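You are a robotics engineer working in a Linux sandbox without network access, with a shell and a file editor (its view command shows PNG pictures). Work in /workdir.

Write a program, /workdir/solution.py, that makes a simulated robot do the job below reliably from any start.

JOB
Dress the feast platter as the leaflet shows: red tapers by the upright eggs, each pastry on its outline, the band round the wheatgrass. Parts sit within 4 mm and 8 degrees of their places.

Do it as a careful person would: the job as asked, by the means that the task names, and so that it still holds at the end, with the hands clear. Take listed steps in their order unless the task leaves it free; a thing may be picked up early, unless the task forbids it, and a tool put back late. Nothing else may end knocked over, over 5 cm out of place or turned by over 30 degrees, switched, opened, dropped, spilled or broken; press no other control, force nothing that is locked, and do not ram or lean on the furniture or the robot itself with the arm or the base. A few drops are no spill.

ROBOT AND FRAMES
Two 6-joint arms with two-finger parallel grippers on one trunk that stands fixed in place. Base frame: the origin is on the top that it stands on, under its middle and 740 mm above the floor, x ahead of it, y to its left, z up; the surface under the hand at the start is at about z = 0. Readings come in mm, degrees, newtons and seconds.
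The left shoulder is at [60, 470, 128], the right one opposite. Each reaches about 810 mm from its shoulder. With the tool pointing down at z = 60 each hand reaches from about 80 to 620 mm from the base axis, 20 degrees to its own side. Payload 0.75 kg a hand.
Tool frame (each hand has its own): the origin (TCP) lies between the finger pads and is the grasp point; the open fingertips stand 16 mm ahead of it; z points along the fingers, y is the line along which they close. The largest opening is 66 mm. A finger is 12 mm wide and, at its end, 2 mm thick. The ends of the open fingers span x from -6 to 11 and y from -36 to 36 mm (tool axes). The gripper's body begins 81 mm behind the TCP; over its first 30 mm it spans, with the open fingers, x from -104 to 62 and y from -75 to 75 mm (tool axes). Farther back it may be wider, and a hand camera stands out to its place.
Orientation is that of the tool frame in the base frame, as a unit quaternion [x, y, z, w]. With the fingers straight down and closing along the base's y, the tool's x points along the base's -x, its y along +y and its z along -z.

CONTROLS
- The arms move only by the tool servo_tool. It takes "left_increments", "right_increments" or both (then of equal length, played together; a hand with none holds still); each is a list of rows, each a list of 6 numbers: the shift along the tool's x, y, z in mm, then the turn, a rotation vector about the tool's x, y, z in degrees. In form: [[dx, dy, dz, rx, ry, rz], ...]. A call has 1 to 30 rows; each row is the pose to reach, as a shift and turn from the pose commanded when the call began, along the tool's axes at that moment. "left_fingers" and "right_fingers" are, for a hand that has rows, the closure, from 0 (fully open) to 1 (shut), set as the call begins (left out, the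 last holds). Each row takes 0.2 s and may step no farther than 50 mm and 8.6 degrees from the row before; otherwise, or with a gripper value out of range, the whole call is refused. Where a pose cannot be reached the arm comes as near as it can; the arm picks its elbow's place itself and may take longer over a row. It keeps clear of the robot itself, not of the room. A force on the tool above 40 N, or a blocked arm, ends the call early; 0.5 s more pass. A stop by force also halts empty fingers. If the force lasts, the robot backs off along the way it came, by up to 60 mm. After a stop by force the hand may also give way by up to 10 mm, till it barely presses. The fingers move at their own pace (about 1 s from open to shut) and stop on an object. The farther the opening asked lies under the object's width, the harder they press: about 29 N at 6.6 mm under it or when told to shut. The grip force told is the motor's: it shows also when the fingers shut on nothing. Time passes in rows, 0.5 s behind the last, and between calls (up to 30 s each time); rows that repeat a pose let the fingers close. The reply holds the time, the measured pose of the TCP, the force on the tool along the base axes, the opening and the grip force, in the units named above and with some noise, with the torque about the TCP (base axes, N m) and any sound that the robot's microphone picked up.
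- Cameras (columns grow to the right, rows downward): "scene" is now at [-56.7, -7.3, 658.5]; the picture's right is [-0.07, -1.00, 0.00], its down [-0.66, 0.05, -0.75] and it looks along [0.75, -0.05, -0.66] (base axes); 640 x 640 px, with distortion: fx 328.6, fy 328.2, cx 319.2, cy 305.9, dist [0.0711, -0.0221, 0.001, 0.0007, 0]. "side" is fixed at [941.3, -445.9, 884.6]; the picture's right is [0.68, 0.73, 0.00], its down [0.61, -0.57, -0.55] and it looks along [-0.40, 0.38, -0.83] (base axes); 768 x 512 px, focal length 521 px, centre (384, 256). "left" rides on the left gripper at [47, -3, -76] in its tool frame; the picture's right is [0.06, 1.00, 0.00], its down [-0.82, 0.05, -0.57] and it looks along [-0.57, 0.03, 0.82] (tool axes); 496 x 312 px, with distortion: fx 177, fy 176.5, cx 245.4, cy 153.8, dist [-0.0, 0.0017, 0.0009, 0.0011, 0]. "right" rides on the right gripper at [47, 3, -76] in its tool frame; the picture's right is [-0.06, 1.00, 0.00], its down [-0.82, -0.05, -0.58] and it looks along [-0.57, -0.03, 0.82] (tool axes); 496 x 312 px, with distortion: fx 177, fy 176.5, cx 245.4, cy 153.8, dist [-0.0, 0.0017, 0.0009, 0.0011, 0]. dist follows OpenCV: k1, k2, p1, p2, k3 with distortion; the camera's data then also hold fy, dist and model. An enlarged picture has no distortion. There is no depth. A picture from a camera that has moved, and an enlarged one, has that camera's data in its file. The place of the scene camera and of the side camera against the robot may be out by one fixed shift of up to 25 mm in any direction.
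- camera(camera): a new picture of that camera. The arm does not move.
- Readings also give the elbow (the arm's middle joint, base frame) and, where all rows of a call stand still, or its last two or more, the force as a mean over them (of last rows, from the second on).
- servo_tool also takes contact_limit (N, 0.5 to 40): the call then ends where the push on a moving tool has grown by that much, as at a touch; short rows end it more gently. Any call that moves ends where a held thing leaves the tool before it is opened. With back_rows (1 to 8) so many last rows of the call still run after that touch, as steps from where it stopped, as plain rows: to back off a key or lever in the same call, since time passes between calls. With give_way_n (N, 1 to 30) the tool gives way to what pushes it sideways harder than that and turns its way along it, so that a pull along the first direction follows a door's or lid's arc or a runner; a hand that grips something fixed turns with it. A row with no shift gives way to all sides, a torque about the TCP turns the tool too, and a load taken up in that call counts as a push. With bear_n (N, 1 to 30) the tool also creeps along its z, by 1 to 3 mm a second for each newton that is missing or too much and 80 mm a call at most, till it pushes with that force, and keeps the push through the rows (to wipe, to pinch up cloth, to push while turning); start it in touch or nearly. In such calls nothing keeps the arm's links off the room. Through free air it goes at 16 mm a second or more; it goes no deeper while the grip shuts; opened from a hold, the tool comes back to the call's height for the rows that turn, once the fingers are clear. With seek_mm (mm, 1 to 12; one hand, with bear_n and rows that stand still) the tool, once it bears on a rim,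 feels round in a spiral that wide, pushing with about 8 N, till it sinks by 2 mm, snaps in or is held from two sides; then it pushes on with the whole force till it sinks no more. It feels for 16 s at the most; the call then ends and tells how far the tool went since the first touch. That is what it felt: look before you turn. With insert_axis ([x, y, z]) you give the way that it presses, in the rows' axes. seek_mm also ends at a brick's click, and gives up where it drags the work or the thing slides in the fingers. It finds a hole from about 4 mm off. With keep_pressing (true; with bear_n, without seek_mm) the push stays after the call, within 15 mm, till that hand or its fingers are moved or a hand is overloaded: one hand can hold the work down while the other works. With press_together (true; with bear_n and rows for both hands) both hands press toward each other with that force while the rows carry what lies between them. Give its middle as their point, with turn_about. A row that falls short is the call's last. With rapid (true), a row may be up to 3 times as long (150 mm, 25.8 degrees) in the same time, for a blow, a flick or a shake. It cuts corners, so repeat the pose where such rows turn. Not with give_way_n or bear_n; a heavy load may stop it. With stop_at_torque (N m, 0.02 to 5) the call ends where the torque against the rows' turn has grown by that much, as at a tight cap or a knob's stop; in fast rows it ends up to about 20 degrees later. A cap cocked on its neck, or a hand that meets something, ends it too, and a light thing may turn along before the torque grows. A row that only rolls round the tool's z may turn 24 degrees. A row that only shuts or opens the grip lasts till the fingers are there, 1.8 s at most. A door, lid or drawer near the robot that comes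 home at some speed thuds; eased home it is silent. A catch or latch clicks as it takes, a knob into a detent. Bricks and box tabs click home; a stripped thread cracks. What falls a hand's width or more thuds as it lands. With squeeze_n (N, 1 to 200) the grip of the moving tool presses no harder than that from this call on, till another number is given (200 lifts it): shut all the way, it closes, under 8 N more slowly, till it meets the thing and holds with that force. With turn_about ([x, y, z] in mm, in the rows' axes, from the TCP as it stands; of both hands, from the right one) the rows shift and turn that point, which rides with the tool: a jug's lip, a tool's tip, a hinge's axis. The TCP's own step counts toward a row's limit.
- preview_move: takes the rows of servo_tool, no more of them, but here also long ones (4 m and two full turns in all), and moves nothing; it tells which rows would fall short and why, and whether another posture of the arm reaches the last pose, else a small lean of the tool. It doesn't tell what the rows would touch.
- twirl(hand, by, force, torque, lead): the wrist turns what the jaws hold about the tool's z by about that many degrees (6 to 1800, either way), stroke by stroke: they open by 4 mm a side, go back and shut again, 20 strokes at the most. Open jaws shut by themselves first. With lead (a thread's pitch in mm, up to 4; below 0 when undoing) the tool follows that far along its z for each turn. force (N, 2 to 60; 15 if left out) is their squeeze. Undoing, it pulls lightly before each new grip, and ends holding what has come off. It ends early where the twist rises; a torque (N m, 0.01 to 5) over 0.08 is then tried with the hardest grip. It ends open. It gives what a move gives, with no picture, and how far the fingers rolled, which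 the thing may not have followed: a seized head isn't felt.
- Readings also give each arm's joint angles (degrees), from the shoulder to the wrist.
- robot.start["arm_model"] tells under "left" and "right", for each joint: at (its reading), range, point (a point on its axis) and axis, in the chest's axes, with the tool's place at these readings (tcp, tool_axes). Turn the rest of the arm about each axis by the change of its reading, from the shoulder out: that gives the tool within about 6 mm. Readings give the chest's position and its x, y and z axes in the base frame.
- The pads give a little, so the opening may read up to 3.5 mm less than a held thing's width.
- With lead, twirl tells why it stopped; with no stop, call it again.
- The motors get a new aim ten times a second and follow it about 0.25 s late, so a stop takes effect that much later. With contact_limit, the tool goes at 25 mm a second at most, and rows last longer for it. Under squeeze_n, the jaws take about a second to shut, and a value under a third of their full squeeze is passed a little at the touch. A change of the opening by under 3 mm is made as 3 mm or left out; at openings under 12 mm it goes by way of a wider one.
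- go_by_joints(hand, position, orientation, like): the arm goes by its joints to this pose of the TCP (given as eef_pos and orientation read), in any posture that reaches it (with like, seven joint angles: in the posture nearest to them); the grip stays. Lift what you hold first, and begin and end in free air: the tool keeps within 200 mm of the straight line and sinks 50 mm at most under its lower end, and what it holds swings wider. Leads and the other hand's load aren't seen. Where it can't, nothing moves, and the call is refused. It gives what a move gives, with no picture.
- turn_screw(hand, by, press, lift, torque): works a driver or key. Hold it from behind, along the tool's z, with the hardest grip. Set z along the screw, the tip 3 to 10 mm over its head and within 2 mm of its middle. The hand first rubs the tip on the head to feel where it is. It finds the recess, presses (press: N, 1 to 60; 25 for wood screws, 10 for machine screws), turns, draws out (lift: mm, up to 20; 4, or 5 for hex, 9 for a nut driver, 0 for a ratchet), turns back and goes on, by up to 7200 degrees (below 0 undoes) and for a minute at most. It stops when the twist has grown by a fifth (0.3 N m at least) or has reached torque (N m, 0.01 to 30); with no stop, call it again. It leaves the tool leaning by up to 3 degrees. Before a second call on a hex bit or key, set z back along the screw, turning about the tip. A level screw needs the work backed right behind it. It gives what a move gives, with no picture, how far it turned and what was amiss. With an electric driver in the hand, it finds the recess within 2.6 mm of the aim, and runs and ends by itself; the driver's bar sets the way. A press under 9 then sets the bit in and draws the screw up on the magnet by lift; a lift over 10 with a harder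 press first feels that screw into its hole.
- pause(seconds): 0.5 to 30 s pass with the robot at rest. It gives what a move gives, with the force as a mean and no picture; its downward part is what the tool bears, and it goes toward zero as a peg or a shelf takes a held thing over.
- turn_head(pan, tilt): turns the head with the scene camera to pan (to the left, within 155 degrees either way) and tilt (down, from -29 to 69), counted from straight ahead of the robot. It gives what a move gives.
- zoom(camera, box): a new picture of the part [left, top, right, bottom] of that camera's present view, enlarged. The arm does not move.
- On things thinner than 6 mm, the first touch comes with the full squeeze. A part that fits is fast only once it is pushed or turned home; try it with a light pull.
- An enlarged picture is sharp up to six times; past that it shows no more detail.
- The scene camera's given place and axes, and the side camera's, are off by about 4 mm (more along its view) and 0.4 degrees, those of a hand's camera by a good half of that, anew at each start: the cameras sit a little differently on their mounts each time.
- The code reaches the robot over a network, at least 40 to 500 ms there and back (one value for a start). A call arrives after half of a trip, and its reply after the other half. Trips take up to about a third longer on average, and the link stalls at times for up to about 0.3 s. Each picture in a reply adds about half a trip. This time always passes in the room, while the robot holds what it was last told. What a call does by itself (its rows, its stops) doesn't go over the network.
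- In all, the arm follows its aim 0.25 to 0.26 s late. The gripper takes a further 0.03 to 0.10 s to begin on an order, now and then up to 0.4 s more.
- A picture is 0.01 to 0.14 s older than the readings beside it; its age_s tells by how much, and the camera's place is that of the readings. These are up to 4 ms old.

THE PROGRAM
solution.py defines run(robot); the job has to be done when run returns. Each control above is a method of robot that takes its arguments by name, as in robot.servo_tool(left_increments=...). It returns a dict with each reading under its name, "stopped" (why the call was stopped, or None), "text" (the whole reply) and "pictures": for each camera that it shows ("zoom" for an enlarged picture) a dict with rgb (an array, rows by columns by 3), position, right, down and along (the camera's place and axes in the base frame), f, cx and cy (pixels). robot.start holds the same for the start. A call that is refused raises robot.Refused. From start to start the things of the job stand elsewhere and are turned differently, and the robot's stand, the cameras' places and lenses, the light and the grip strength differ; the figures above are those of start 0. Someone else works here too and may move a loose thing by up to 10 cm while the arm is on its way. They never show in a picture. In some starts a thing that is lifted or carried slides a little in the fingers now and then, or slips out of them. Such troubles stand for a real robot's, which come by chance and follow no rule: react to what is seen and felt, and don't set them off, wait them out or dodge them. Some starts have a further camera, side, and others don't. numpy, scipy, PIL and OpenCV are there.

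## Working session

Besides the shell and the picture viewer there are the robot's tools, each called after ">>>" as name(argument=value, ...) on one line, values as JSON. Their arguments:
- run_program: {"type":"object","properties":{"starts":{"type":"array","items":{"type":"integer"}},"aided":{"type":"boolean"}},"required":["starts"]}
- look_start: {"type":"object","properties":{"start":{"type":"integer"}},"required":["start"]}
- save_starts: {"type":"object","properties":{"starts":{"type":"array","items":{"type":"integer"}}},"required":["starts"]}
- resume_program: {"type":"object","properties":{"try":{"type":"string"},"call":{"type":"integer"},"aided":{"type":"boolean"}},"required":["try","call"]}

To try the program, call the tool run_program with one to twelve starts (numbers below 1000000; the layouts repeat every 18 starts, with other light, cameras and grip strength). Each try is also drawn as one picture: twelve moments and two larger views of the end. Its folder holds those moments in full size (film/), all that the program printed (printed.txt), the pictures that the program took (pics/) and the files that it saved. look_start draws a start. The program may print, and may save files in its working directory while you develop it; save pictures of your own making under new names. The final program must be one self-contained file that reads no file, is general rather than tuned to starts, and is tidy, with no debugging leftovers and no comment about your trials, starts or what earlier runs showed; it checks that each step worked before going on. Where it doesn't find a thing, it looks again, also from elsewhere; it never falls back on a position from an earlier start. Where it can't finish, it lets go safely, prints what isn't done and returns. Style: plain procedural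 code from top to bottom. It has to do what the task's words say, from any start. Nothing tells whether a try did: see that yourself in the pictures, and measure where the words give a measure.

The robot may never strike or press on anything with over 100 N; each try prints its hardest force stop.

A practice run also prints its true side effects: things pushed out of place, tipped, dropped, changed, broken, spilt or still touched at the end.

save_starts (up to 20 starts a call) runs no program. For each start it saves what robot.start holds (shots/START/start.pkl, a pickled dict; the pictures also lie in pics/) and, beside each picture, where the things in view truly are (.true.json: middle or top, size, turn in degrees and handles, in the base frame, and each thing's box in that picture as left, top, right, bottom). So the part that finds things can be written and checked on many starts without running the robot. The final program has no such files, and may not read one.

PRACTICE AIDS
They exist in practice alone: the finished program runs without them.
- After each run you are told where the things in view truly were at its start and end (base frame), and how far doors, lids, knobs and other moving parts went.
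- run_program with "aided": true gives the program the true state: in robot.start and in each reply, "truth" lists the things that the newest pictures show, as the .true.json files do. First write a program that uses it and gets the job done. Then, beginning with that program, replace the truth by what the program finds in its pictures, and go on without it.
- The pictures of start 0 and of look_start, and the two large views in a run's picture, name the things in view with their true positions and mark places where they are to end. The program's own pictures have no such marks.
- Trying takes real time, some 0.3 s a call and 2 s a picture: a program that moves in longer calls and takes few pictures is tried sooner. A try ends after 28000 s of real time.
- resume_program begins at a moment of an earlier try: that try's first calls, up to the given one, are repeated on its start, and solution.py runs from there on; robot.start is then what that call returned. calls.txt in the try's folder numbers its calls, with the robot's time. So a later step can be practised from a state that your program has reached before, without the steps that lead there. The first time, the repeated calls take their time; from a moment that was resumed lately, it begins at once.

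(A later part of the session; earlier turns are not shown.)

```bash
cd /workdir && cat src/p3a_models.py src/p4_move.py src/p5_calib.py
```

```text
# ---------------------------------------------------------------- what the things look like

def saturation(colours):
    return (colours[..., 0] - colours[..., 2]) / (colours[..., 0] + 12)


def hue(colours):
    """Nought on red and grey, one on yellow."""
    red, green, blue = np.moveaxis(colours, -1, 0)
    return (green - blue) / np.maximum(red - blue, 0.14 * red + 8)


def ramp(values, low, high):
    return np.clip((values - low) / (high - low), 0, 1)


def redness(colours):
    return ramp((colours[..., 0] - 2.6 * colours[..., 1] + 1.6 * colours[..., 2]) / (colours[..., 0] + 20), 0.05, 0.4)


def not_red(colours):
    return 1 - redness(colours)


def yellowness(colours):
    return ramp(saturation(colours), 0.48, 0.72) * ramp(hue(colours), 0.5, 0.62) * ramp(hue(colours), 1.15, 0.95)


def greenness(colours):
    return ramp((colours[..., 1] - np.maximum(colours[..., 0], colours[..., 2])) / (colours[..., 1] + 8), -0.05, 0.15)


def leafiness(colours):
    """High on grass, half as high on the soil under it."""
    return 0.6 * greenness(colours) + 0.6 * ramp(colours[..., 2], 110, 35)


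def whiteness(colours):
    return 1.5 * ramp(np.abs(saturation(colours)), 0.45, 0.08) * ramp(colours[..., 0], 40, 80)


def bakedness(colours):
    return ramp(saturation(colours), 0.42, 0.66) * ramp(hue(colours), 0.1, 0.22) * ramp(hue(colours), 0.72, 0.62)


def glaze(colours):
    orange = ramp(hue(colours), 0.66, 0.56) * ramp(hue(colours), 0.2, 0.3)
    return orange * ramp(colours[..., 0] - colours[..., 2], 50, 140)


def paleness(colours):
    return ramp(saturation(colours), 0.68, 0.42) * ramp(colours[..., 0], 40, 80)


def creaminess(colours):
    return 8 * np.clip(hue(colours), 0.45, 0.8) * (colours[..., 0] > colours[..., 1])


def doughiness(colours):
    return ramp(hue(colours), 0.38, 0.58)


def darkness(colours):
    return -2.5 * np.log(np.maximum(colours[..., 2], 0) + 10)


def lightness(colours):
    return -darkness(colours)


def copper(colours):
    return ramp(saturation(colours), 0.42, 0.62)


def raw_dough(colours):
    return ramp(hue(colours), 0.42, 0.78) * ramp(saturation(colours), 0.7, 0.55) * ramp(colours[..., 0], 40, 80)


def sameness(lines):
    """Falls off along each line of colours as they come to differ from its first."""
    shades = np.log(np.maximum(lines, 0) + 25)
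    return -2 * norm(shades - shades[:, :1], axis=-1)


def morphed(values, operation):
    return cv2.morphologyEx(values, operation, np.ones((5, 5), np.uint8))


def stripiness(image):
    """High on a pakhlava's layers, in a picture of one mm a pixel."""
    shade = np.log(image[..., 1] + 25)
    return ramp(morphed(morphed(shade, cv2.MORPH_CLOSE) - morphed(shade, cv2.MORPH_OPEN), cv2.MORPH_OPEN), 0.1, 0.3)


def pinched_dough(image):
    """High on a shekerbura's pattern, in a picture of one mm a pixel."""
    grooves = morphed(np.log(image[..., 2] + 25), cv2.MORPH_BLACKHAT)
    return raw_dough(image) * ramp(cv2.blur(np.minimum(grooves, 0.15), (7, 7)), 0.03, 0.07)


def smooth_dough(image):
    return raw_dough(image) - pinched_dough(image)


def lathe(profile, count=32):
    return np.vstack([circle(radius, height, count) for radius, height in profile])


def box(xs, ys, zs):
    return np.array(list(itertools.product(xs, ys, zs)), float)


def beads(centres, radius):
    return np.c_[centres, np.full(len(centres), float(radius))]


def part(points, tint, count=None, depth=2.5, normals=None, facing=(0, 0, 1)):
    """A convex body, or with normals a flat mark, whose tint is stronger inside its outline than outside."""
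    return dict(points=points, tint=tint, count=count or len(points), depth=depth, normals=normals, facing=facing)


def coat(corners, tint, low=-1.0, high=1.0, density=1.0, side=1):
    """Points spread over a convex body where its normal rises by low to high, with their normals and their tint."""
    planes, size = faces(corners), np.ptp(corners, axis=0)
    points = corners.min(0) + size * (np.outer(np.arange(size.prod() * density // 100), [0.8192, 0.671, 0.5497]) % 1)
    depths = points @ planes[:, :3].T + planes[:, 3]
    normals, depth = planes[depths.argmax(1), :3], depths.max(1)
    keep = (np.abs(depth + 1) < 1) & (low <= normals[:, 2]) & (normals[:, 2] <= high)
    return (points - depth[:, None] * normals)[keep], side * normals[keep], tint


def model(parts, cover, solid=None, skin=(), **facts):
    """Parts are what is seen of a thing, cover is the balls that others keep clear of, solid what hides others.

    Skin lists points inside the thing with the tint that shows there; coats tell its look from all sides.
    """
    solid = [parts[0]["points"]] if solid is None else solid
    body = np.vstack(solid)
    ways = np.vstack([unit(lathe([(1, -1), (1, 0), (1, 1)], 12)), [[0, 0, -1], [0, 0, 1]]])
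    return dict(parts=parts, balls=np.vstack(cover), body=body, middle=(body.min(0) + body.max(0)) / 2,
                radius=norm(np.ptp(body, axis=0)) / 2, hulls=[np.c_[ways, -(ways @ p.T).max(1)] for p in solid],
                skin=skin, **facts)


def herringbone():
    points, normals = [], []
    for row, slope, count in ((-6, 1, 8), (0, -1, 8), (6, 1, 6)):
        along, across = unit(np.array([[5, 4 * slope, 0], [-4 * slope, 5, 0]]))
        for y, step, side in itertools.product(np.arange(count) * 4 - 2 * count + 2, (-1.7, 1.7), (-1, 1)):
            points.append([row + 0.6, y, 21.4 - 0.03 * row] + step * along + 0.7 * side * across)
            normals.append(side * across)
    return part(np.array(points), darkness, depth=0.65, normals=np.array(normals))


def layers():
    """The edges of the dark layers on a pakhlava's four sides."""
    edges = list(itertools.product(range(-15, 16, 10), enumerate((3.6, 6.5, 9, 11.6, 13.9, 16.6))))
    normals = np.array([[0.0, 0, k % 2 * 2 - 1] for _, (k, _) in edges])
    return [part(np.array([middle + np.cross([0, 0, step], facing) + [0, 0, z] for step, (_, z) in edges]),
                 darkness, None, 1.1, normals, facing) for middle, facing in zip(*edge_points(PRISM[:4], 38))]


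def flat_face(corners, tint, up):
    points, normals = edge_points(corners, 5)
    return part(points, tint, normals=normals, facing=(0, 0, up))


def placed_balls(kind, pose):
    return np.c_[apply(pose, KINDS[kind]["balls"][:, :3]), KINDS[kind]["balls"][:, 3]]


def taper_model(tint):
    stick = lathe([(5.8, 0), (5.8, 80.2), (3.1, 87.5)], 16)
    return model([part(stick, tint, 48), part(stick[16:], tint, 24)],
                 [beads(box([0], [0], range(4, 90, 6)), 6.7)],
                 skin=[(box([0], [0], range(22, 80, 5)), tint)], coats=[coat(stick, tint)],
                 count=3, hand="right", width=12)


LATITUDES = np.radians(np.linspace(-90, 90, 21))
EGG = lathe(zip(20.3 * np.cos(LATITUDES) * (1 - 0.06 * np.sin(LATITUDES)),
                np.maximum(26.3 + 27.6 * np.sin(LATITUDES), 0)), 24)
POT, GRASS = lathe([(23.5, 0), (28.5, 33), (28.5, 35.5)]), lathe([(23.2, 36), (22.5, 89)], 24)
BAND, NUT = lathe([(28.25, 0), (28.25, 17)]), lathe([(5.2, 21.5), (5.7, 24), (2, 27.5)], 12)
DIAMOND = edge_points(np.array([[33.0, 0, 0], [0, 20, 0], [-33, 0, 0], [0, -20, 0]]), 4.5)[0]
PRISM = np.vstack([[[33, 0, z], [0, 20, z], [-33, 0, z], [0, -20, z]] for z in (0.0, 20.5)])
HALF_DISC = np.array([[35.7 * np.cos(a) - 15, 34.7 * np.sin(a), 0] for a in LATITUDES])
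DOME = apply(turn("y", 1.8), np.vstack([HALF_DISC * scale + [x, 0, z]
                                        for scale, x, z in ((1, 0, 12.2), (0.82, -0.8, 17.7), (0.58, -1, 21.2))]))
MOON = np.vstack([HALF_DISC * 0.92 - [1.2, 0, 0], HALF_DISC * 0.98 + [0, 0, 4], DOME])
CRUST = edge_points(HALF_DISC[::2] * 0.92, 4.5)[0]
SHEET = np.array([[x, y, z] for x, z in ((0, 0), (-144, 263), (-149, 261)) for y in (-210, 210)], float)
STAND = edge_points(np.array([[0.0, -210, 2], [0, 210, 2], [-190, 210, 2], [-190, -210, 2]]), 8)
BOARD_TOP, BOARD_HALF = 10.0, np.array([144.0, 119.0])
BOARD = box(*np.outer(BOARD_HALF, [-1, 1]), [BOARD_TOP])
PLATE = lathe([(161, -FLOOR), (167.7, 12)], 72)
KINDS = {
    "pot": model([part(GRASS, leafiness, 48), part(POT[32:], whiteness, 48), part(POT, whiteness, 32)],
                 [beads(lathe([(19.5, 6), (21, 14), (22.5, 22), (23, 30)], 20), 6),
                  beads(lathe([(12, z) for z in (44, 55, 66, 77, 88)], 8), 12.5)],
                 [POT, lathe([(24, 36), (25.5, 98)])],
                 skin=[(lathe([(12, 58), (12, 72)], 8), greenness)],
                 coats=[coat(POT, whiteness, -1, 0.5, 0.5), coat(GRASS, greenness, -0.5, 1, 0.5)],
                 count=1, hand="right", width=57),
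    "band": model([part(BAND, redness, 64, 1.7), *[part(circle(24.8, z, 32), not_red, 24, 1.7) for z in (0, 17)]],
                  [beads(lathe([(24.8, 4), (24.8, 14)], 30), 4)],
                  skin=[(lathe([(26.5, 5), (26.5, 13)], 16), redness)],
                  coats=[coat(BAND, redness, -0.5, 0.5, side=side) for side in (1, -1)],
                  count=1, hand="right", width=56.5),
    "red taper": taper_model(redness),
    "yellow taper": taper_model(yellowness),
    "egg": model([part(EGG, redness, 64)], [[[0, 0, 19, 19.5], [0, 0, 25, 21.2], [0, 0, 32, 19.3], [0, 0, 38, 16]]],
                 skin=[(lathe([(12, 26), (10, 38)], 8), redness)], coats=[coat(EGG, redness)],
                 count=3, hand="right", width=42),
    "pakhlava": model([part(PRISM, bakedness, 48), part(PRISM[4:], glaze, 32), part(NUT, paleness, 24)],
                      [beads(np.vstack([DIAMOND * 0.88 + [0, 0, z] for z in (5, 12, 18)]), 2.8), [[0, 0, 16, 12]]],
                      skin=[(DIAMOND * 0.55 + [0, 0, 6], bakedness), (circle(1.5, 24.5, 4), paleness)],
                      coats=[coat(PRISM, stripiness, -0.5, 0.5), coat(PRISM, glaze, 0.5),
                             coat(PRISM, doughiness, -1, -0.5, 0.6), coat(NUT, paleness, -0.5, 1, 4)],
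                      count=6, hand="left", width=34.2),
    "shekerbura": model([herringbone(), part(DOME, creaminess, 48)],
                        [beads(np.vstack([CRUST + [0, 0, 5], CRUST + [0, 0, 12], CRUST * 0.7 + [0, 0, 18]]), 3.4),
                         beads(box([1], [-12, 0, 12], [10]), 11)], [np.vstack([HALF_DISC, DOME])],
                        skin=[(CRUST * 0.6 + [0, 0, 7], doughiness)],
                        coats=[coat(MOON, raw_dough, -0.9), coat(MOON, smooth_dough, -1, -0.9),
                               coat(box((-8, 9), (-15, 15), (10, 21.4)), pinched_dough, 0.5, 1, 1.5)],
                        count=3, hand="left", width=36),
    "cup": model([], [beads(lathe([(21.5, 6), (21.5, 16.5)], 22), 4)], [lathe([(25, 0), (25, 20)], 12)]),
    "holder": model([], [beads(circle(8, 7.5, 8), 5)], [lathe([(12, 0), (12, 12)], 12)]),
    "ring": model([], [beads(lathe([(20.5, 8), (20.5, 17.5)], 24), 3)], [lathe([(23.5, 0), (23.5, 20)], 12)]),
    "socket": model([], [beads(lathe([(6.5, 7), (6.5, 13)], 8), 3.5)], [lathe([(9.5, 0), (9.5, 16)], 12)]),
    "collar": model([], [beads(circle(26.5, 4, 24), 3.5)], [lathe([(28.5, 0), (28.5, 6.5)], 12)]),
    "platter": model([part(PLATE, copper, 120), part(MARK_POINTS[::2], whiteness, None, 2.5, MARK_NORMALS[::2])],
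                     [beads(circle(165, 9.5, 190), 3), beads(circle(167, 13.3, 150), 1.8)], [PLATE * [1, 1, 0]]),
    "board": model([part(BOARD, creaminess, 160, 3), part(BOARD, lightness, 80, 3)], [np.zeros((0, 4))]),
    "leaflet": model([part(STAND[0][STAND[0][:, 0] < -15], whiteness, None, 3, STAND[1][STAND[0][:, 0] < -15])],
                     [beads(box([-146 * t], range(-195, 200, 26), [263 * t]), 20) for t in np.linspace(0.03, 0.96, 12)],
                     [SHEET]),
    "tea things": model([], [beads(box([-150, -110, -70], range(215, 400, 40), [35]), 45),
                             beads(box([-150], range(250, 400, 30), [80]), 40),
                             beads(box(range(20, 230, 35), range(215, 400, 35), [5]), 32)],
                        [box([-190, -30], [160, 400], [0, 10])]),
}
ALL_ROUND = {"pakhlava": [part(PRISM, bakedness, 40), flat_face(PRISM[4:], glaze, 1),
                          flat_face(PRISM[:4], creaminess, -1), part(NUT, paleness, 16), *layers()],
             "shekerbura": [herringbone(), part(MOON, raw_dough, 48), part(MOON, sameness, 48),
                            part(MOON[MOON[:, 0] < -14], sameness, 32)]}
# A fallen pastry counts as overturned when it is taken by its sides, as upended when by its top and base.
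FALLEN = {f"{how} {sort}": dict(KINDS[sort], sort=sort, parts=ALL_ROUND[sort], skin=(), width=width)
          for sort in ALL_ROUND for how, width in (("overturned", KINDS[sort]["width"]), ("upended", 21))}
KINDS.update(FALLEN)
LOOSE = ("pot", "red taper", "yellow taper", "band", "egg", "pakhlava", "shekerbura")
PASTRIES = ("pakhlava", "shekerbura", *FALLEN)


# ---------------------------------------------------------------- keeping clear

def faces(corners):
    return np.unique(ConvexHull(corners).equations.round(3), axis=0)


PAD = np.array([3.0, 0, 12])
FINGER = np.vstack([box(xs, ys, [z]) for z, xs, ys in (
    (16, (-2, 9), (0, 2.5)), (-20, (-15, 17), (3.3, 18.5)), (-50, (-27, 29), (6, 27.5)), (-81, (-24, 24), (6, 29)))])
BODY = [box((-38, 32), (-75, 75), (-104, -80)), box((-114, -38), (-23, 23), (-141, -91)),
        box((32, 62), (-14, 14), (-94, -71)), box((-42, 26), (-30, 30), (-225, -104))]
FINGER_FACES, BODY_FACES = faces(FINGER), [faces(part) for part in BODY]
FOREARM_FACES = faces(box((-42, 42), (-42, 42), (-35, 335)))
FINGER_EDGES = np.vstack([FINGER[:4] + (FINGER[4:8] - FINGER[:4]) * t for t in np.linspace(0, 1, 7)] + [FINGER[8:]])


def distance_to(points, planes):
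    """Distance from a convex body, below nought inside it."""
    return np.max(points @ planes[:, :3].T + planes[:, 3], -1)


def gripper_bodies(pose, gap):
    return ([FINGER_FACES @ inv(pose @ np.diag([1, side, 1, 1]) @ shift(y=gap / 2)) for side in (1, -1)]
            + [planes @ inv(pose) for planes in BODY_FACES])


def arm_bodies(camera):
    """Faces of the parts of the arms that may be in this camera's way."""
    if camera != "scene":
        return gripper_bodies(tool(camera), ARM[camera]["gap"])[:2]
    bodies = []
    for hand in HANDS:
        elbow = ARM[hand]["base"] @ links(hand, ARM[hand]["q"] + ARM[hand]["offsets"])[2]
        bodies += gripper_bodies(tool(hand), ARM[hand]["gap"]) + [FOREARM_FACES @ inv(elbow)]
    return bodies


def near(balls, points, reach):
    low, high = points.min(0) - reach, points.max(0) + reach
    return balls[np.all((balls[:, :3] + balls[:, 3:] > low) & (balls[:, :3] - balls[:, 3:] < high), 1)]


def hand_room(pose, opening, balls):
    """Least distance from the gripper to the balls, and its least height above the ground."""
    local = (balls[:, :3] - pose[:3, 3]) @ pose[:3, :3]
    close = (np.abs(local[:, 1]) < 100 + balls[:, 3]) & (np.abs(local[:, 0] + 25) < 115 + balls[:, 3])
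    local, radius = local[close], balls[close, 3]
    low = local[:, 2] > -105 - radius
    folded = np.c_[local[low, 0], np.abs(local[low, 1]) - opening / 2, local[low, 2]]
    room = np.min(distance_to(folded, FINGER_FACES) - radius[low], initial=25)
    high = local[:, 2] < -45 + radius
    for planes in BODY_FACES:
        room = np.min(distance_to(local[high], planes) - radius[high] - 2, initial=room)
    edge = FINGER_EDGES + [0, opening / 2, 0]
    points = apply(pose, np.vstack([edge, edge * [1, -1, 1], *BODY]))
    return room, np.min(points[:, 2] - ground(points, 3))


def arm_room(hand, q, balls):
    """Least distance from the upper arm, elbow and forearm to the balls."""
    parts = [ARM[hand]["base"] @ link for link in links(hand, q + ARM[hand]["offsets"])]
    spine = np.vstack([apply(parts[1], [[0, 0, z] for z in (180, 240, 300)]),
                       apply(parts[2], [[0, 0, z] for z in range(0, 301, 30)])])
    balls = near(balls, spine, 70)
    return np.min(norm(spine[:, None] - balls[:, :3], axis=-1) - balls[:, 3] - 45, initial=25)


def load_room(pose, load, balls):
    """Least distance from a carried thing, given as balls in the tool frame, to the balls and the ground."""
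    centres = apply(pose, load[:, :3])
    balls = near(balls, centres, 25 + load[:, 3].max())
    gaps = norm(centres[:, None] - balls[:, :3], axis=-1) - balls[:, 3] - load[:, 3:]
    return min(np.min(gaps, initial=25), np.min(centres[:, 2] - load[:, 3] - ground(centres, 8)))


def room_at(hand, q, opening, balls, load=None):
    pose = tool_at(hand, q)
    room = min(*hand_room(pose, opening, balls), arm_room(hand, q, balls) + 6)
    return room if load is None else min(room, load_room(pose, load, balls))


def within_reach(hand, pose):
    """The pose, drawn towards the shoulder as far as needed to keep the elbow bent."""
    for _ in range(60):
        q = joints_for(hand, pose)
        if min(q[2], q[2] + ARM[hand]["offsets"][2]) > JOINT_LOW[2] - 2:
            break
        wrist = pose[:3, 3] - HAND_LENGTH * pose[:3, 2] - SHOULDER[hand]
        pose = frame(-2 * unit(wrist * [1, 1, 0])) @ pose
    return pose


def lifted(hand, pose, height):
    return within_reach(hand, shift(z=max(0.0, height - pose[2, 3])) @ pose)


def swing(hand, start, end, height, pace, bow):
    """Postures of an eased move by the joints, the tool kept at or above the height and bowed to one side."""
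    a, b = joints_for(hand, start), joints_for(hand, end)
    steps = tool_at(hand, a + (b - a) * np.linspace(0, 1, 9)[:, None])
    steps = np.array([to_row(inv(p) @ q) for p, q in zip(steps, steps[1:])])
    count = 1 + int(11 * max(norm(steps[:, :3], axis=1).max() / pace, norm(steps[:, 3:], axis=1).max() / 7.5)
                    + 2 * abs(bow) / pace)
    shares, aside = np.arange(1, count + 1) / count, bow * unit(np.cross([0, 0, 1], end[:3, 3] - start[:3, 3]))
    path = []
    for share in shares - 0.06 * np.sin(2 * np.pi * shares):
        plain = a + (b - a) * share
        bowed = frame(aside * np.sin(np.pi * share ** 1.5)) @ tool_at(hand, plain)
        raised = joints_for(hand, lifted(hand, bowed, height))
        path.append(allowed(raised if np.abs(raised - plain).max() < 40 else plain))
    return path


def route(hand, goal, opening, balls, load):
    """Up, across and down to the goal, no higher than needed; nothing where no way is clear.

    A load goes round things rather than over them.
    """
    start, (pace, worth_of_room) = tool(hand), (40, 12) if load is None else (30, 4)
    ends = min(room_at(hand, q, opening, balls, load) for q in (ARM[hand]["q"], joints_for(hand, goal)))
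    ways = itertools.product(np.arange(min(start[2, 3], goal[2, 3]), 330, 12 if load is None else 5), (12, 7),
                             [0] if load is None else (0, -35, 35, -70, 70, -105, 105))
    for height, needed, bow in sorted(ways, key=lambda way: way[0] - worth_of_room * way[1] + abs(way[2]) / 9):
        above, over = lifted(hand, start, height), lifted(hand, goal, height)
        rise = line(hand, start, above, 20) if height > start[2, 3] + 1 else []
        across = swing(hand, above, over, height, pace, bow)
        sink = line(hand, over, goal, 15) if height > goal[2, 3] + 1 else []
        corners = [ARM[hand]["q"], *rise][-1:] + across
        finer = [(a + b) / 2 for a, b in zip(corners, across)] + across
        if (np.abs(np.diff(corners, axis=0)).max() < (16 if bow else 90)
                and all(room_at(hand, q, opening, balls, load) > needed for q in finer)
                and all(room_at(hand, q, opening, balls, load) > min(ends - 2, 4) for q in rise + sink)):
            return rise + rise[-1:] + across + across[-1:] * bool(sink) + sink
    return None


def travel(robot, hand, goal, opening=None, must=True):
    """Take the hand, with what it holds, to the goal by a clear way."""
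    arm = ARM[hand]
    options = {} if opening is None else {hand + "_fingers": closure(opening)}
    for _ in range(3):
        held = arm["held"]
        load = None if held is None else placed_balls(held["kind"], held["in_hand"])
        path = route(hand, goal, max(arm["gap"], opening or 0), obstacles(), load)
        if path is None:
            break
        stopped = drive(robot, {hand: path}, **options)
        if not stopped:
            return True
        if held is not None and (WORLD["slipped"] or not holding(hand)):
            raise Trouble(f"the {held['kind']} slipped out")
        anchor(robot, hand)
        if "blocked" in stopped:
            break
    if must:
        raise Trouble(f"the {hand} hand found no clear way")
    return False


# ---------------------------------------------------------------- calibrating the arms

PARK = {hand: shift(260, -520 * SIDE[hand], 260) @ turn("y", 180) for hand in HANDS}
VIEWPOINTS = np.array([[-14, 28, 48, -29, 95, -64], [-7, -4, 110, 9, 34, -118], [-8, 22, 84, -39, 30, -70],
                       [-18, 39, 51, 38, 101, -30], [-35, 2, 114, 60, 53, -11], [-6, 22, 72, 10, 98, 16],
                       [-2, 22, 85, 46, 33, 74], [-13, 49, 36, 48, 80, 134], [-43, 11, 89, 41, 72, 156]], float)
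ARM_DOUBT = np.r_[[3] * 6, 15, 15, 3, 0.6, 0.6, 0.6, 1.5, 1.5, 5, 0.25, 0.25, 0.25]


def take_stock(robot):
    for store in (ARM, LENS, WORLD):
        store.clear()
    for camera in ("scene",) + HANDS:
        LENS[camera] = dict(robot.start["pictures"][camera], gain=np.ones(3, np.float32))
    WORLD.update(scene=given_pose(LENS["scene"]), platter=shift(510, 0, FLOOR), things=[], boards=[], fixed=[],
                 mirages=[], lost=[], abandoned=[], doubt=0, step=(), slipped=False, finished=False)
    for hand in HANDS:
        ARM[hand] = dict(sent=reading_pose(robot.start, hand), held=None, lag=np.c_[np.zeros(6), -SAG, FRICTION],
                         lag_spread=np.tile(np.diag([0.1, 0.2, 0.1]) ** 2, (6, 1, 1)),
                         given_mount=inv(reading_pose(robot.start, hand)) @ given_pose(LENS[hand]))
        set_errors(hand, np.zeros(18))
    note(robot.start)


def set_errors(hand, errors):
    ARM[hand].update(offsets=errors[:6], mount=ARM[hand]["given_mount"] @ from_row(errors[12:]),
                     base=frame(SHOULDER[hand]) @ from_row(errors[6:12]) @ frame(-SHOULDER[hand]))


def fit_arm(hand, sightings):
    """Fit joint offsets, base and camera mount to the platter poses seen; returns each sighting's misfit."""
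    errors, trust = np.zeros(18), np.ones(len(sightings))

    def misfit(change):
        set_errors(hand, errors + change)
        return np.concatenate([root @ to_row(inv(seen) @ inv(tool_at(hand, q) @ ARM[hand]["mount"]) @ WORLD["platter"])
                               for q, seen, root in sightings])

    for turn_of_fit in range(7):
        error, slope = jacobian(misfit, 18)
        sizes = norm(error.reshape(-1, 6), axis=1)
        if turn_of_fit > 2:
            trust = 1 / (1 + (sizes / 4) ** 2)
        weight = np.repeat(trust, 6)
        errors = errors - np.linalg.solve(slope.T @ (slope * weight[:, None]) + np.diag(ARM_DOUBT ** -2.0),
                                          slope.T @ (weight * error) + errors / ARM_DOUBT ** 2)
    set_errors(hand, errors)
    return sizes


def sight_platter(robot, hand, first):
    """The platter's pose in the hand camera, or nothing where too little of it shows."""
    platter = WORLD["platter"]
    view = look(robot, hand, around(platter[:3, 3], 220 if first else 175))
    yaw = heading(platter[:3, 0])
    guesses = [platter, search_platter(view, platter[:3, 3], 75, yaw + np.arange(-12, 13, 2))]
    if first:
        balance(view, guesses)
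    seen, information, count = best_fit(view, guesses)
    if count < 120:
        return []
    spread = 9 * inv(information) + np.diag([0.15] * 3 + [0.04] * 3) ** 2
    return [(view["q"], inv(view["pose"]) @ seen, np.linalg.cholesky(inv(spread)).T)]


def calibrate(robot, hand):
    """Look at the platter from many postures to learn where this hand truly is."""
    for _ in range(3):
        sightings, before = [], WORLD["platter"]
        facing = SIDE[hand] * heading(before[:3, 3] - SHOULDER[hand])
        for viewpoint in VIEWPOINTS:
            q = viewpoint + [min(facing, 52), 0, 0, 0, 0, 0] - ARM[hand]["offsets"]
            if travel(robot, hand, tool_at(hand, q), must=False):
                sightings += sight_platter(robot, hand, not sightings)
            if sightings:
                sizes = fit_arm(hand, sightings)
        travel(robot, hand, PARK[hand])
        find_platter(robot)
        if sightings and np.sum(sizes < 10) >= 5 and norm(to_row(inv(before) @ WORLD["platter"])) < 1.5:
            return
    raise Trouble(f"the {hand} arm could not be calibrated")
```

```bash
cd /workdir && cat src/p3c_world.py src/p3d_hunt.py
```

```text
# ---------------------------------------------------------------- keeping track of the table

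STRIPS = (-570, -430, -290, -150, -10, 110, 230, 360, 480)
FLAT, UPRIGHT = np.cos(np.radians([5, 41]))
# For a thing in a fitting: how high it sits, the height on it at which it is held, and its play there.
SEATS = {("egg", "cup"): (3.3, 25, 4), ("egg", "ring"): (2, 25, 0.6), ("band", "pot"): (36, 0, 2.5),
         ("pot", "collar"): (0, 3, 0.5), ("red taper", "socket"): (0, 7, 0.4), ("yellow taper", "socket"): (0, 7, 0.4)}
LIKENESS = {"pot": 0.27, "red taper": 0.5, "yellow taper": 0.47, "band": 0.36, "egg": 0.5, "pakhlava": 0.45,
            "shekerbura": 0.42, "platter": 0.4, **dict.fromkeys(FALLEN, 0.4)}


def ground(points, margin=0.0):
    """Height of the table, board or platter under the points."""
    height = np.where(norm(points[..., :2] - WORLD["platter"][:2, 3], axis=-1) < 163 + margin, FLOOR, 0.0)
    for board in WORLD["boards"]:
        inside = np.all(np.abs((points - board[:3, 3]) @ board[:3, :2]) < BOARD_HALF + margin, -1)
        height = np.where(inside, BOARD_TOP, height)
    return height


def on_platter(pose, platter=None):
    return norm(pose[:2, 3] - (WORLD["platter"] if platter is None else platter)[:2, 3]) < 160


def scenery(*but):
    """All that stands on the table, but for the given things and those in a hand."""
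    platter = WORLD["platter"]
    fittings = ([dict(kind="platter", pose=platter), dict(kind="collar", pose=platter)]
                + [dict(kind="ring", pose=platter @ turn("z", a) @ shift(122)) for a in (60, 180, 300)]
                + [dict(kind="socket", pose=platter @ turn("z", a) @ shift(65)) for a in range(0, 360, 60)])
    but += tuple(ARM[hand]["held"] for hand in HANDS)
    return [thing for thing in WORLD["fixed"] + fittings + WORLD["things"] if not any(thing is one for one in but)]


def obstacles(*but):
    return np.vstack([placed_balls(thing["kind"], thing["pose"]) for thing in scenery(*but)])


def seat(kind, pose):
    """Where the thing sits in a fitting: its point that is held there, where that belongs, and the play."""
    for other in scenery() if kind == "egg" or pose[2, 2] > 0.9 else ():
        if (kind, other["kind"]) in SEATS:
            height, held_at, play = SEATS[kind, other["kind"]]
            place = apply(other["pose"], [0, 0, height + held_at])
            if norm((apply(pose, [0, 0, held_at]) - place)[:2]) < (8 if kind == "pot" else 13):
                return [0, 0, held_at], place, play
    return None


def sunk_in(kind, pose, others):
    """How deep a thing at this pose would lie in each of the balls."""
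    mine = placed_balls(kind, pose)
    return np.max(mine[:, 3:] + others[:, 3] - norm(mine[:, None, :3] - others[:, :3], axis=-1), 0)


def downhill(kind, pose):
    """The way that a pastry may slope off a board's edge, or nothing where the ground is flat."""
    if kind not in PASTRIES:
        return None
    ring = circle(38, 0, 36)
    heights = ground(ring + pose[:3, 3])
    return heading(-heights @ ring) if np.ptp(heights) > 5 else None


def resting(kind, pose):
    if downhill(kind, pose) is not None:
        level = min(ground(pose[:3, 3] + circle(38, 0, 36)), key=lambda height: abs(height - pose[2, 3]))
        return shift(*pose[:2, 3], level) @ turn("z", heading(pose[:3, 0])) if pose[2, 2] > FLAT else pose
    fitting = seat(kind, pose)
    return shift(z=fitting[1][2] - apply(pose, fitting[0])[2] if fitting else -height_over_ground(kind, pose)) @ pose


def along_ray(view, kind, pose, rise):
    """The pose that lies so much higher and looks the same from this camera."""
    ray = middle_of(kind, pose) - view["pose"][:3, 3]
    return frame(ray * rise / min(ray[2], -1)) @ pose


def set_down(view, kind, pose):
    for _ in range(2):
        pose = along_ray(view, kind, pose, resting(kind, pose)[2, 3] - pose[2, 3])
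    return resting(kind, pose)


def flat_sight(view, kind, guesses, span, others=(), parts=None):
    return sight(view, kind, guesses, span, lambda pose: belief(kind, pose, [9, 9, 0.01, 0.01, 0.01, 4]), others, parts)


def find_furniture(robot):
    """Find the leaflet's stand and both boards, and with them the holders, cups, tea things and the table's edge."""
    found = []
    for kind, x, y, yaws in (("leaflet", 290, 0, range(-30, 31, 2)), ("board", 490, 290, range(-10, 11)),
                             ("board", 490, -350, range(-10, 11))):
        for span in (110, 220):
            view = look(robot, "scene", around((x - 100 * (kind == "leaflet"), y), 150 + span))
            seen = flat_sight(view, kind, [shift(x, y) @ turn("z", yaw) for yaw in yaws], span, found[:1])
            if seen["agreement"] > 0.22:
                break
        else:
            raise Trouble(f"the {kind} was not found")
        found.append(seen)
    leaflet, left, right = (seen["pose"] for seen in found)
    WORLD["boards"] = [left, right]
    WORLD.setdefault("edge", min(left[0, 3], right[0, 3]) + 230)
    WORLD["fixed"] = ([dict(kind="leaflet", pose=leaflet), WORLD.setdefault("tea", dict(kind="tea things", pose=left))]
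                      + [dict(kind="cup", pose=right @ shift(100, y, BOARD_TOP)) for y in (-78, 0, 78)]
                      + [dict(kind="holder", pose=right @ shift(x, y - 1, BOARD_TOP))
                         for x in (-114, -61) for y in (-75, 0, 75)])


def leanings(view, kind, pose):
    """The pose, or for a pastry by a board's edge the ways that it may lie there."""
    way, found = downhill(kind, pose), []
    if way is None:
        return [pose]
    level = frame(pose[:3, 3]) @ turn("z", heading(pose[:3, 0]))
    skew = wrap(way - heading(WORLD["boards"][0][:3, 0]), 90)
    slopes = itertools.product((way - skew, way)[:1 + (abs(skew) > 12)], (9, 18, 27), [0])
    for way, tilt, lowest in [(0, 0, BOARD_TOP), (0, 0, 0), *slopes]:
        lean = spun(kind, level, [tilt], turn("z", way)[:3, :3], "y")[0]
        lean = along_ray(view, kind, lean, lowest - apply(lean, KINDS[kind]["body"])[:, 2].min())
        if (ground(lean[:3, 3], 3 if lowest > FLOOR else -5) > FLOOR) == (lowest > FLOOR):
            found.append(lean)
    return found or [pose]


def resting_belief(kind, pose):
    """What is expected of a thing that rests somewhere about this pose."""
    if downhill(kind, pose) is not None:
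        return belief(kind, pose, [8, 8, 0.4, 1.5, 1.5, 15] if pose[2, 2] > FLAT else [8, 8, 1.5, 4, 4, 15])
    if seat(kind, pose):
        (point, place, play), rough = seat(kind, pose), belief(kind, pose, [8, 8, 8, 4, 4, 15])
        return lambda trial: np.r_[rough(trial), (apply(trial, point) - place) / [play, play, 0.7]]
    tilt = 1.0 if pose[2, 2] > 0.999 and not on_platter(pose) else 4.0
    return belief(kind, pose, [8, 8, 8, tilt, tilt, 15], grounded=True)


def resting_sight(view, kind, guesses, span, others):
    return sight(view, kind, [set_down(view, kind, guess) for guess in guesses], span,
                 lambda pose: resting_belief(kind, set_down(view, kind, pose)), others)


def convincing(seen, share=1.0, visible=0.25):
    return seen["agreement"] > share * LIKENESS[seen["kind"]] and seen["visible"] > visible and seen["colouring"] > 0.5


def spun(kind, pose, angles, axes=np.eye(3), axis="z"):
    """The pose turned about its middle by each of the angles."""
    pivot = frame(middle_of(kind, pose), axes)
    return [pivot @ turn(axis, angle) @ inv(pivot) @ pose for angle in angles]


def attitudes(kind, fallen):
    """The ways a thing may rest."""
    if kind in PASTRIES:
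        return [turn("z", yaw) for yaw in range(0, 180 if kind == "pakhlava" else 360, 15)]
    lying = [turn("z", yaw) @ turn("y", {"egg": 101, "pot": 97}.get(kind, 90))
             for yaw in range(0, 360, 10 if "taper" in kind else 20)]
    return [np.eye(4)] + lying * (fallen or kind == "egg")


def askew(pose, tilt):
    """The ways that an egg may lie in a cup or ring at this tilt."""
    upright = frame(middle_of("egg", pose) - KINDS["egg"]["middle"])
    return [spun("egg", upright, [tilt], turn("z", yaw)[:3, :3], "y")[0] for yaw in range(0, 360, 30)]


def missing(kind):
    return KINDS[sort_of(kind)]["count"] - sum(sort_of(thing["kind"]) == sort_of(kind) for thing in WORLD["things"])


def overlaps(kind, pose, limit):
    """Whether a thing at this pose would lie inside one that is known."""
    return any(sunk_in(kind, pose, placed_balls(other["kind"], other["pose"])).max() > limit
               for other in WORLD["things"]
               if norm(other["pose"][:3, 3] - pose[:3, 3]) < 130 and {kind, other["kind"]} != {"pot", "band"})


def framed(view, kind, pose):
    return not hidden(view, apply(pose, KINDS[kind]["body"]), []).any()


def admit(seen):
    """Add a sighting to the things known, unless it is weak, lies where nothing can or has proved false before."""
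    kind, pose = seen["kind"], seen["pose"]
    false = any(kind == its and norm(middle_of(kind, pose) - place) < 9 for its, place in WORLD["mirages"])
    share = 1.1 if kind == "shekerbura" else 1.0 if on_platter(pose) else 0.82
    weak = not convincing(seen, share + 0.3 * ramp(seen["visible"], 0.6, 0.25))
    beyond = middle_of(kind, pose)[0] > WORLD["edge"] + 15 or abs(pose[1, 3]) > 620
    if not missing(kind) or weak or false or beyond or overlaps(kind, pose, 5.5):
        return False
    WORLD["things"].append(seen)
    return True


def rough_poses(view, kind, centres, fallen):
    """Where near the centres the picture roughly resembles a thing of this kind; best first."""
    tint = KINDS[kind]["parts"][0]["tint"]
    level = [shift(z=7 - apply(pose, KINDS[kind]["body"])[:, 2].min()) @ pose for pose in attitudes(kind, fallen)]
    poses = [frame([*centre, 0] - middle_of(kind, pose) * [1, 1, 0]) @ pose for centre in centres for pose in level]
    rough = candidates(view, [piece for piece in KINDS[kind]["parts"] if piece["normals"] is None], poses, 65, 1.5,
                       [thing for thing in WORLD["things"] if KINDS[thing["kind"]]["parts"][0]["tint"] is tint])
    return [pose for pose in rough[:400] if framed(view, kind, pose)]


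def merit(seen):
    """Ranks rival sightings of one thing."""
    return seen["agreement"] + 0.12 * seen["pose"][2, 2] + 0.2 * (seen["colouring"] > 0.5)


def search(view, kind, centres, fallen):
    """Add the things of this kind that show near the centres and are not known yet."""
    rough, failures = rough_poses(view, kind, centres, fallen), 0
    while rough and missing(kind) and failures < 4:
        alike = [norm(middle_of(kind, pose) - middle_of(kind, rough[0])) < 14 for pose in rough]
        here, rough = list(itertools.compress(rough, alike)), [pose for pose, same in zip(rough, alike) if not same]
        if overlaps(kind, here[0], 8):
            continue
        if kind in PASTRIES:
            tries = [(spun(kind, lean, range(0, 180 if kind == "pakhlava" else 360, 6), lean[:3, :3]), 13)
                     for lean in leanings(view, kind, here[0])]
        else:
            tries = [(spun(kind, pose, (0, -7, 7)), 5) for upright in (True, False)
                     for pose in [pose for pose in here if (pose[2, 2] > 0.7) == upright][:2]]
        failures += not admit(max((resting_sight(view, kind, *trial, scenery()) for trial in tries), key=merit))


def forget(thing):
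    WORLD["things"] = [other for other in WORLD["things"] if other is not thing]
    WORLD["lost"].append((sort_of(thing["kind"]), middle_of(thing["kind"], thing["pose"])))


def distrust(thing):
    """Forget the thing, and do not take what shows there for it again."""
    forget(thing)
    WORLD["mirages"].append((thing["kind"], middle_of(thing["kind"], thing["pose"])))
    raise Trouble(f"the {thing['kind']} is not as it seemed")


def recheck(view):
    """Confirm, follow or forget each known thing that the picture should show.

    What was once seen to sit in its fitting on the platter stays there as long as its colours show.
    """
    for thing in [thing for thing in scenery() if sort_of(thing["kind"]) in LOOSE]:
        kind, pose, others = thing["kind"], thing["pose"], scenery(thing)
        bodies = blockers(view, kind, pose, others)
        edges = framed(view, kind, pose) and all_edges(view, pose, KINDS[kind]["parts"], 1.2, bodies)
        if not edges or edges["clear"].mean() < 0.3:
            continue
        borne, thing["view"] = agreement(edges, pose), view
        shows = on_platter(pose) and colouring(view, kind, pose, others) > 0.5
        if borne < 1.3 * LIKENESS[kind] and not (shows and thing.get("seated") and kind not in PASTRIES):
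            seen = not thing.get("perched") and resting_sight(view, kind, spun(kind, pose, (0, -6, 6)), 8, others)
            if seen and convincing(seen, 0.9) and seen["agreement"] > borne + 0.12:
                thing.update(seen)
            elif borne < 0.55 * LIKENESS[kind] and edges["clear"].mean() > 0.45 and not (shows and in_place(thing)):
                forget(thing)
        thing["seated"] = in_place(thing)


def move_platter(pose):
    for thing in scenery():
        if sort_of(thing["kind"]) in LOOSE and on_platter(thing["pose"]):
            thing["pose"] = pose @ inv(WORLD["platter"]) @ thing["pose"]
    WORLD["platter"] = pose


def find_platter(robot, wide=True):
    """Follow the platter, with what lies on it; returns the picture, or nothing where it is not found nearby."""
    for span, yaws in ((10, (0, -3, 3)), (140, range(-56, 57, 4)))[:1 + wide]:
        for _ in range(2):
            before = WORLD["platter"]
            view = look(robot, "scene", around(before[:3, 3], 165 + span, 0, 60))
            others = [thing for thing in scenery() if thing["kind"] != "platter"]
            seen = flat_sight(view, "platter", spun("platter", before, yaws), span, others)
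            if seen["agreement"] < LIKENESS["platter"] * (0.6 if span > 10 else 1):
                break
            move_platter(shift(*seen["pose"][:2, 3], FLOOR) @ turn("z", heading(seen["pose"][:3, 0])))
            if span == 10:
                return view
            span, yaws = 10, (0, -3, 3)
    if wide:
        raise Trouble("the platter was not found")
    return None


def survey(robot, everywhere=False):
    """Check the platter and the side of the table that is worked from next; look all over for whatever is missing."""
    views, boards = {}, WORLD["edge"] - 222

    def strip(x, y):
        if (x, y) not in views:
            views[x, y] = look(robot, "scene", box([x - 200, x + 200], [y - 105, y + 105], [0, 100]))
            recheck(views[x, y])
        return views[x, y]

    view = find_platter(robot)
    recheck(view)
    for kind, slot in open_slots(filter(missing, LOOSE)):
        seen = resting_sight(view, kind, [WORLD["platter"] @ slot], 0, scenery())
        if not admit(seen) and kind == "egg" and seen["colouring"] > 0.9 and seen["visible"] > 0.2:
            admit(dict(seen, agreement=1, visible=1, pose=askew(WORLD["platter"] @ slot, 12)[0]))
    for thing in WORLD["things"]:
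        if not on_platter(thing["pose"]) and (everywhere or sort_of(thing["kind"]) in next_step()):
            x = boards + (35 if thing["pose"][0, 3] > boards - 135 else -130)
            strip(x, min(STRIPS, key=lambda y: abs(y - thing["pose"][1, 3]) - 60 * ((x, y) in views)))
    for (x, fallen), kind in itertools.product(((35, False), (-130, False), (35, True), (-130, True)), LOOSE):
        home = 300 if KINDS[kind]["hand"] == "left" else -350
        for y in sorted(STRIPS, key=lambda y: abs(y - home)):
            if missing(kind) and abs(y - home) < 500 and (everywhere or kind in next_step() or x > 0 and not fallen):
                search(strip(boards + x, y), kind, box(boards + x + np.array([-150, -40, 70, 170]), [y - 40, y + 40],
                                                       [0])[:, :2], fallen)


def inspect(robot, hand, thing):
    """Refine a resting thing's pose with the hand's camera; trouble where it is not there."""
    kind, pose, others = thing["kind"], thing["pose"], scenery(thing)
    view = look(robot, hand, around(middle_of(kind, pose), KINDS[kind]["radius"] + 8, 0, 2 * middle_of(kind, pose)[2]))
    if thing.get("perched"):
        close = sight(view, kind, [pose], 0, lambda guess: belief(kind, guess, [1.5, 1.5, 0.7, 1, 1, 2]), others)
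        if close["agreement"] < 0.65 * LIKENESS[kind]:
            distrust(thing)
        thing["pose"] = close["pose"]
        return
    yaws = [0, -18, 18] if kind in PASTRIES and pose[2, 2] < FLAT else [0]
    yaws += [yaw + 180 for yaw in yaws if kind == "shekerbura"]
    families = [spun(kind, lean, (0, -6, 6))
                for way in spun(kind, pose, yaws) for lean in leanings(thing["view"], kind, way)]
    if kind == "egg":
        ways = [set_down(thing["view"], kind, frame(middle_of(kind, pose) - middle_of(kind, way)) @ way)
                for way in attitudes(kind, True)]
        families += [ways[:1], ways[1:]]
        families += [askew(pose, tilt) for tilt in range(25, 180, 25) if seat(kind, pose) and pose[2, 2] < FLAT]
    best, share = (-np.inf, None, None), 0.5 if kind == "pot" and pose[2, 2] > 0.9 else 0.85
    for guesses in families:
        close = resting_sight(view, kind, guesses, 9, others)
        far = resting_sight(thing["view"], kind, [close["pose"]], 9, others)
        apart = norm(middle_of(kind, close["pose"]) - middle_of(kind, far["pose"]))
        score = close["agreement"] + far["agreement"] - apart / 12
        if convincing(close, share) and apart < 7 and score > best[0]:
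            best = (score, close, far)
    if best[1] is None:
        distrust(thing)
    thing["pose"] = merged(kind, [seen for seen in best[1:] if convincing(seen, share)],
                           resting_belief(kind, resting(kind, best[1]["pose"])), hand)


def merged(kind, sightings, surprise, trusted):
    """One pose from the sightings of a hand's camera and of the scene camera, true to the trusted one."""
    slack = [0.25 if seen["view"]["camera"] == trusted else 0.8 for seen in sightings]
    pose = sightings[0]["pose"]
    for reach in (12, 4, 2):
        pose = adjust(kind, pose, [seen["edges"] for seen in sightings], surprise, reach, slack)
    return pose


FIRM, SLACK = [1, 0.7, 1, 1, 1.2, 1.5], [3, 1, 3, 2, 6, 3]


def sight_held(view, kind, poses, span, doubt, hold):
    return sight(view, kind, poses, span, lambda rough: belief(kind, rough, doubt, hold[:3, :3]), scenery())


def support(sightings):
    """The share of all visible outline that the pictures bear out."""
    return np.average([seen["agreement"] for seen in sightings], weights=[seen["visible"] + 0.01 for seen in sightings])


def has_slid(robot, hand, measure):
    """Look whether the held thing has moved in the fingers and, if asked, measure how it sits there."""
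    thing, hold = ARM[hand]["held"], tool(hand)
    kind, pose, pivot = thing["kind"], hold @ thing["in_hand"], hold @ frame(PAD)
    span = middle_of(kind, pose) + (KINDS[kind]["radius"] + 6) * box(*[(-0.8, 0.8)] * 3)
    views = [look(robot, camera, span) for camera in (("scene",) if kind == "pot" else (hand, "scene")[:1 + measure])]
    sightings, slid = [sight_held(view, kind, [pose], 0, FIRM, hold) for view in views], False
    if support(sightings) < 1.3 * LIKENESS[kind] and sightings[0]["visible"] > 0.3:
        guesses = [pivot @ turn("y", angle) @ inv(pivot) @ pose for angle in sorted(range(-42, 43, 6), key=abs)]
        guesses += (spun(kind, pose, range(-48, 49, 6), pose[:3, :3]) if kind in PASTRIES
                    else [shift(z=-25) @ pose] * ("taper" in kind))
        fits = [sight_held(views[0], kind, *trial, SLACK, hold) for trial in ((guesses[:3], 5), (guesses, 16))]
        first = max(fits, key=lambda seen: seen["agreement"] * min(seen["visible"], sightings[0]["visible"]))
        again = [first] + [sight_held(view, kind, [first["pose"]], 5, SLACK, hold) for view in views[1:]]
        if convincing(first, 0.85) and support(again) > support(sightings) + (0.12 if measure else 0.28):
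            sightings, slid = again, True
    sightings = [seen for seen in sightings if convincing(seen, 0.7, 0.15)]
    if sightings and (measure or slid):
        pose = merged(kind, sightings, belief(kind, pose, SLACK if slid else FIRM, hold[:3, :3]), "scene")
    thing["pose"], thing["in_hand"] = pose, inv(hold) @ pose
    return slid


# ---------------------------------------------------------------- finding what lies anyhow

VOXEL = 4.0


def orientations(kind):
    """Turns about its middle that show a thing from all sides."""
    step = 20 if kind in PASTRIES else 9
    steps = np.arange(41253 // step ** 2)
    axes = turn("z", 137.5 * steps) @ turn("y", np.degrees(np.arccos(1 - 2 * steps / len(steps))))
    spins = turn("z", np.arange(0, {"pakhlava": 180, "shekerbura": 360}.get(kind, 1), step))
    return (axes[:, None] @ spins).reshape(-1, 4, 4) @ frame(-KINDS[kind]["middle"])


def evidence(view, kind, tint, grid):
    """How far the tint stands out at the points of a grid in space, leaving out the look-alikes that are known."""
    small = straightened(view, box(*zip(grid[0, 0, 0], grid[-1, -1, -1])), 1.0, 0)
    free = np.float32(np.isfinite(small["image"][..., 0]))
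    for other in WORLD["things"]:
        if look_alike(kind, other["kind"]):
            pixels = project(small, apply(other["pose"], KINDS[other["kind"]]["body"]))
            cv2.fillConvexPoly(free, cv2.convexHull(np.int32(pixels)), 0)
    values = np.float32(tint(np.nan_to_num(small["image"]))) * free
    usual = cv2.GaussianBlur(values, (0, 0), 22) / (cv2.GaussianBlur(free, (0, 0), 22) + 0.01)
    excess = cv2.GaussianBlur((values - np.maximum(usual + 0.05, 0.35)) * free, (0, 0), 1.5)
    return np.nan_to_num(sample(excess, project(small, grid)))


def free_candidates(views, kind, place):
    """For each way up, the pose near the place where the pictures best show the thing's coats; best first."""
    edge, ways = int(KINDS[kind]["radius"] / VOXEL) + 2, KINDS[kind]["hulls"][0][:, :3]
    shape = (27 if kind == "band" else 16, 53, 53)
    z, x, y = np.indices(np.add(shape, 2 * edge)) - edge
    grid = np.stack([x - 26, y - 26, z + 1], -1) * VOXEL + [*place[:2], 0]
    shown = np.float32([np.maximum(unit(view["pose"][:3, 3] - grid[edge + 6]) @ ways.T, 0) for view in views])
    windows = [sliding_window_view(np.einsum("vxyn,vzxy->nzxy", shown, [evidence(view, kind, tint, grid)
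                                                                        for view in views]).copy(), shape, (1, 2, 3))
               for _, _, tint in KINDS[kind]["coats"]]
    middles, found = grid[edge:-edge, edge:-edge, edge:-edge], []
    for pose in orientations(kind):
        score = np.zeros(shape, np.float32)
        score[middles[:, 0, 0, 2] + apply(pose, KINDS[kind]["body"])[:, 2].min() < -3] = -999
        for (points, normals, _), window in zip(KINDS[kind]["coats"], windows):
            cells = np.int32(np.round(apply(pose, points) / VOXEL)) + edge
            for way, (x, y, z) in zip(np.argmax(normals @ pose[:3, :3].T @ ways.T, 1), cells):
                score += window[way, z, x, y]
        found.append((score.max(), frame(middles[np.unravel_index(np.argmax(score), shape)]) @ pose))
    return [pose for _, pose in sorted(found, key=lambda item: -item[0])]


def free_sight(views, kind, pose):
    """Fit a thing to several pictures at once, from a rough pose and whatever it rests on."""
    bodies, parts = [blockers(view, kind, pose, scenery()) for view in views], ALL_ROUND.get(kind, KINDS[kind]["parts"])
    for reach in (6, 4, 2.5, 1.5, 1.2):
        sightings = [all_edges(view, pose, parts, reach, its) for view, its in zip(views, bodies)]
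        pose = adjust(kind, pose, sightings, belief(kind, pose, [4, 4, 4, 8, 8, 8]), reach, [0.5] * len(views))
    clear = np.array([edges["clear"].sum() for edges in sightings])
    borne = clear * [agreement(edges, pose) for edges in sightings]
    share = borne.sum() / max(clear.sum(), 60) + 0.03 * min(0, height_over_ground(kind, pose) + 1.5)
    share *= not overlaps(kind, pose, 7)
    return dict(kind=kind, pose=pose, agreement=share, worth=(share - 0.2) * clear.sum(), witnesses=np.sum(borne > 8),
                view=views[1 + np.argmax(borne[1:])])


def best_free_sight(views, kind, place):
    """The best fit from the likeliest rough poses, either way up, and from jolts of the best fits so far."""
    centre, dice = frame(KINDS[kind]["middle"]), np.random.default_rng(0)
    flips = centre @ turn("x", [0, 180]) @ inv(centre)
    fits = [free_sight(views, kind, pose @ flip) for pose in free_candidates(views, kind, place)[:8] for flip in flips]
    for k in range(40 if kind in PASTRIES else 10):
        fits.sort(key=lambda seen: -seen["worth"])
        jolt = centre @ from_row(dice.normal(0, [2, 2, 2, 7, 7, 7])) @ inv(centre) @ flips[int(k % 5 == 0)]
        fits.append(free_sight(views, kind, fits[k % 3]["pose"] @ jolt))
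    best = max(fits, key=lambda seen: seen["worth"])
    return dict(best, pose=best["pose"] @ flips[int(kind == "band" and best["pose"][2, 2] < 0)])


def viewpoints(hand, place):
    """Clear poses over a place and to both sides of it, leaning as far as needed to keep the elbow well bent."""
    facing, balls = shift(*place[:2], 15) @ turn("z", heading(place - SHOULDER[hand])), obstacles()
    for aside in (0, -130, 130):
        poses = facing @ turn("y", range(0, -46, -5)) @ shift(20, aside, [[130], [170]]) @ turn("y", 180)
        for pose in poses.reshape(-1, 4, 4):
            q = joints_for(hand, pose)
            if q[2] > 42 and joint_margin(hand, q) > 0 and room_at(hand, q, 14, balls) > 15:
                yield pose
                break


def views_of(robot, place):
    """Pictures of a place from the hands that get near it and from the scene camera."""
    span, views = around(place, 90, 0, 50), []
    for hand in HANDS:
        for pose in viewpoints(hand, place):
            if travel(robot, hand, pose, 14, must=False):
                views.append(look(robot, hand, span))
        park(robot)
    return views + [look(robot, "scene", span)]


def is_perched(kind, pose):
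    """Whether a thing at this pose leans on something or lies otherwise than things of its kind do."""
    tilts = [angle_between(way[:3, 2], [0, 0, 1]) for way in [pose, *attitudes(kind, True)]]
    aslant = kind != "egg" and np.abs(np.subtract(tilts[1:], tilts[0])).min() > 4.5
    return aslant or abs(resting(kind, pose)[2, 3] - pose[2, 3]) > 3


def hunt(robot, kind, place):
    """Look from several sides for a thing that lies anyhow near the place; returns whether it was found."""
    for last in (False, True):
        views = views_of(robot, place)
        seen = len(views) > 1 and best_free_sight(views, kind, place)
        if not seen or seen["agreement"] < 0.25:
            return False
        pose = shift(z=max(0, -height_over_ground(kind, seen["pose"]))) @ seen["pose"]
        sure = seen["agreement"] > 0.87 * LIKENESS[kind] and seen["witnesses"] > 1
        if sure and (last or norm((middle_of(kind, pose) - place)[:2]) < 45):
            how = "" if kind not in PASTRIES or pose[2, 2] > UPRIGHT else "overturned "
            WORLD["things"].append(dict(seen, kind=how + kind, pose=pose, perched=is_perched(kind, pose)))
            return True
        place = middle_of(kind, pose)
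    return False


def look_around(robot, kind, place, count):
    """Hunt for a thing at the place, and then at so many of the table's parts, the nearest first."""
    parts = box(WORLD["home"][0, 3] + np.array([-110, 90]), range(-460, 500, 200), [0])
    for spot in [place, *sorted(parts, key=lambda spot: norm(spot - place))[:count]]:
        if not missing(kind) or hunt(robot, kind, spot):
            break
```

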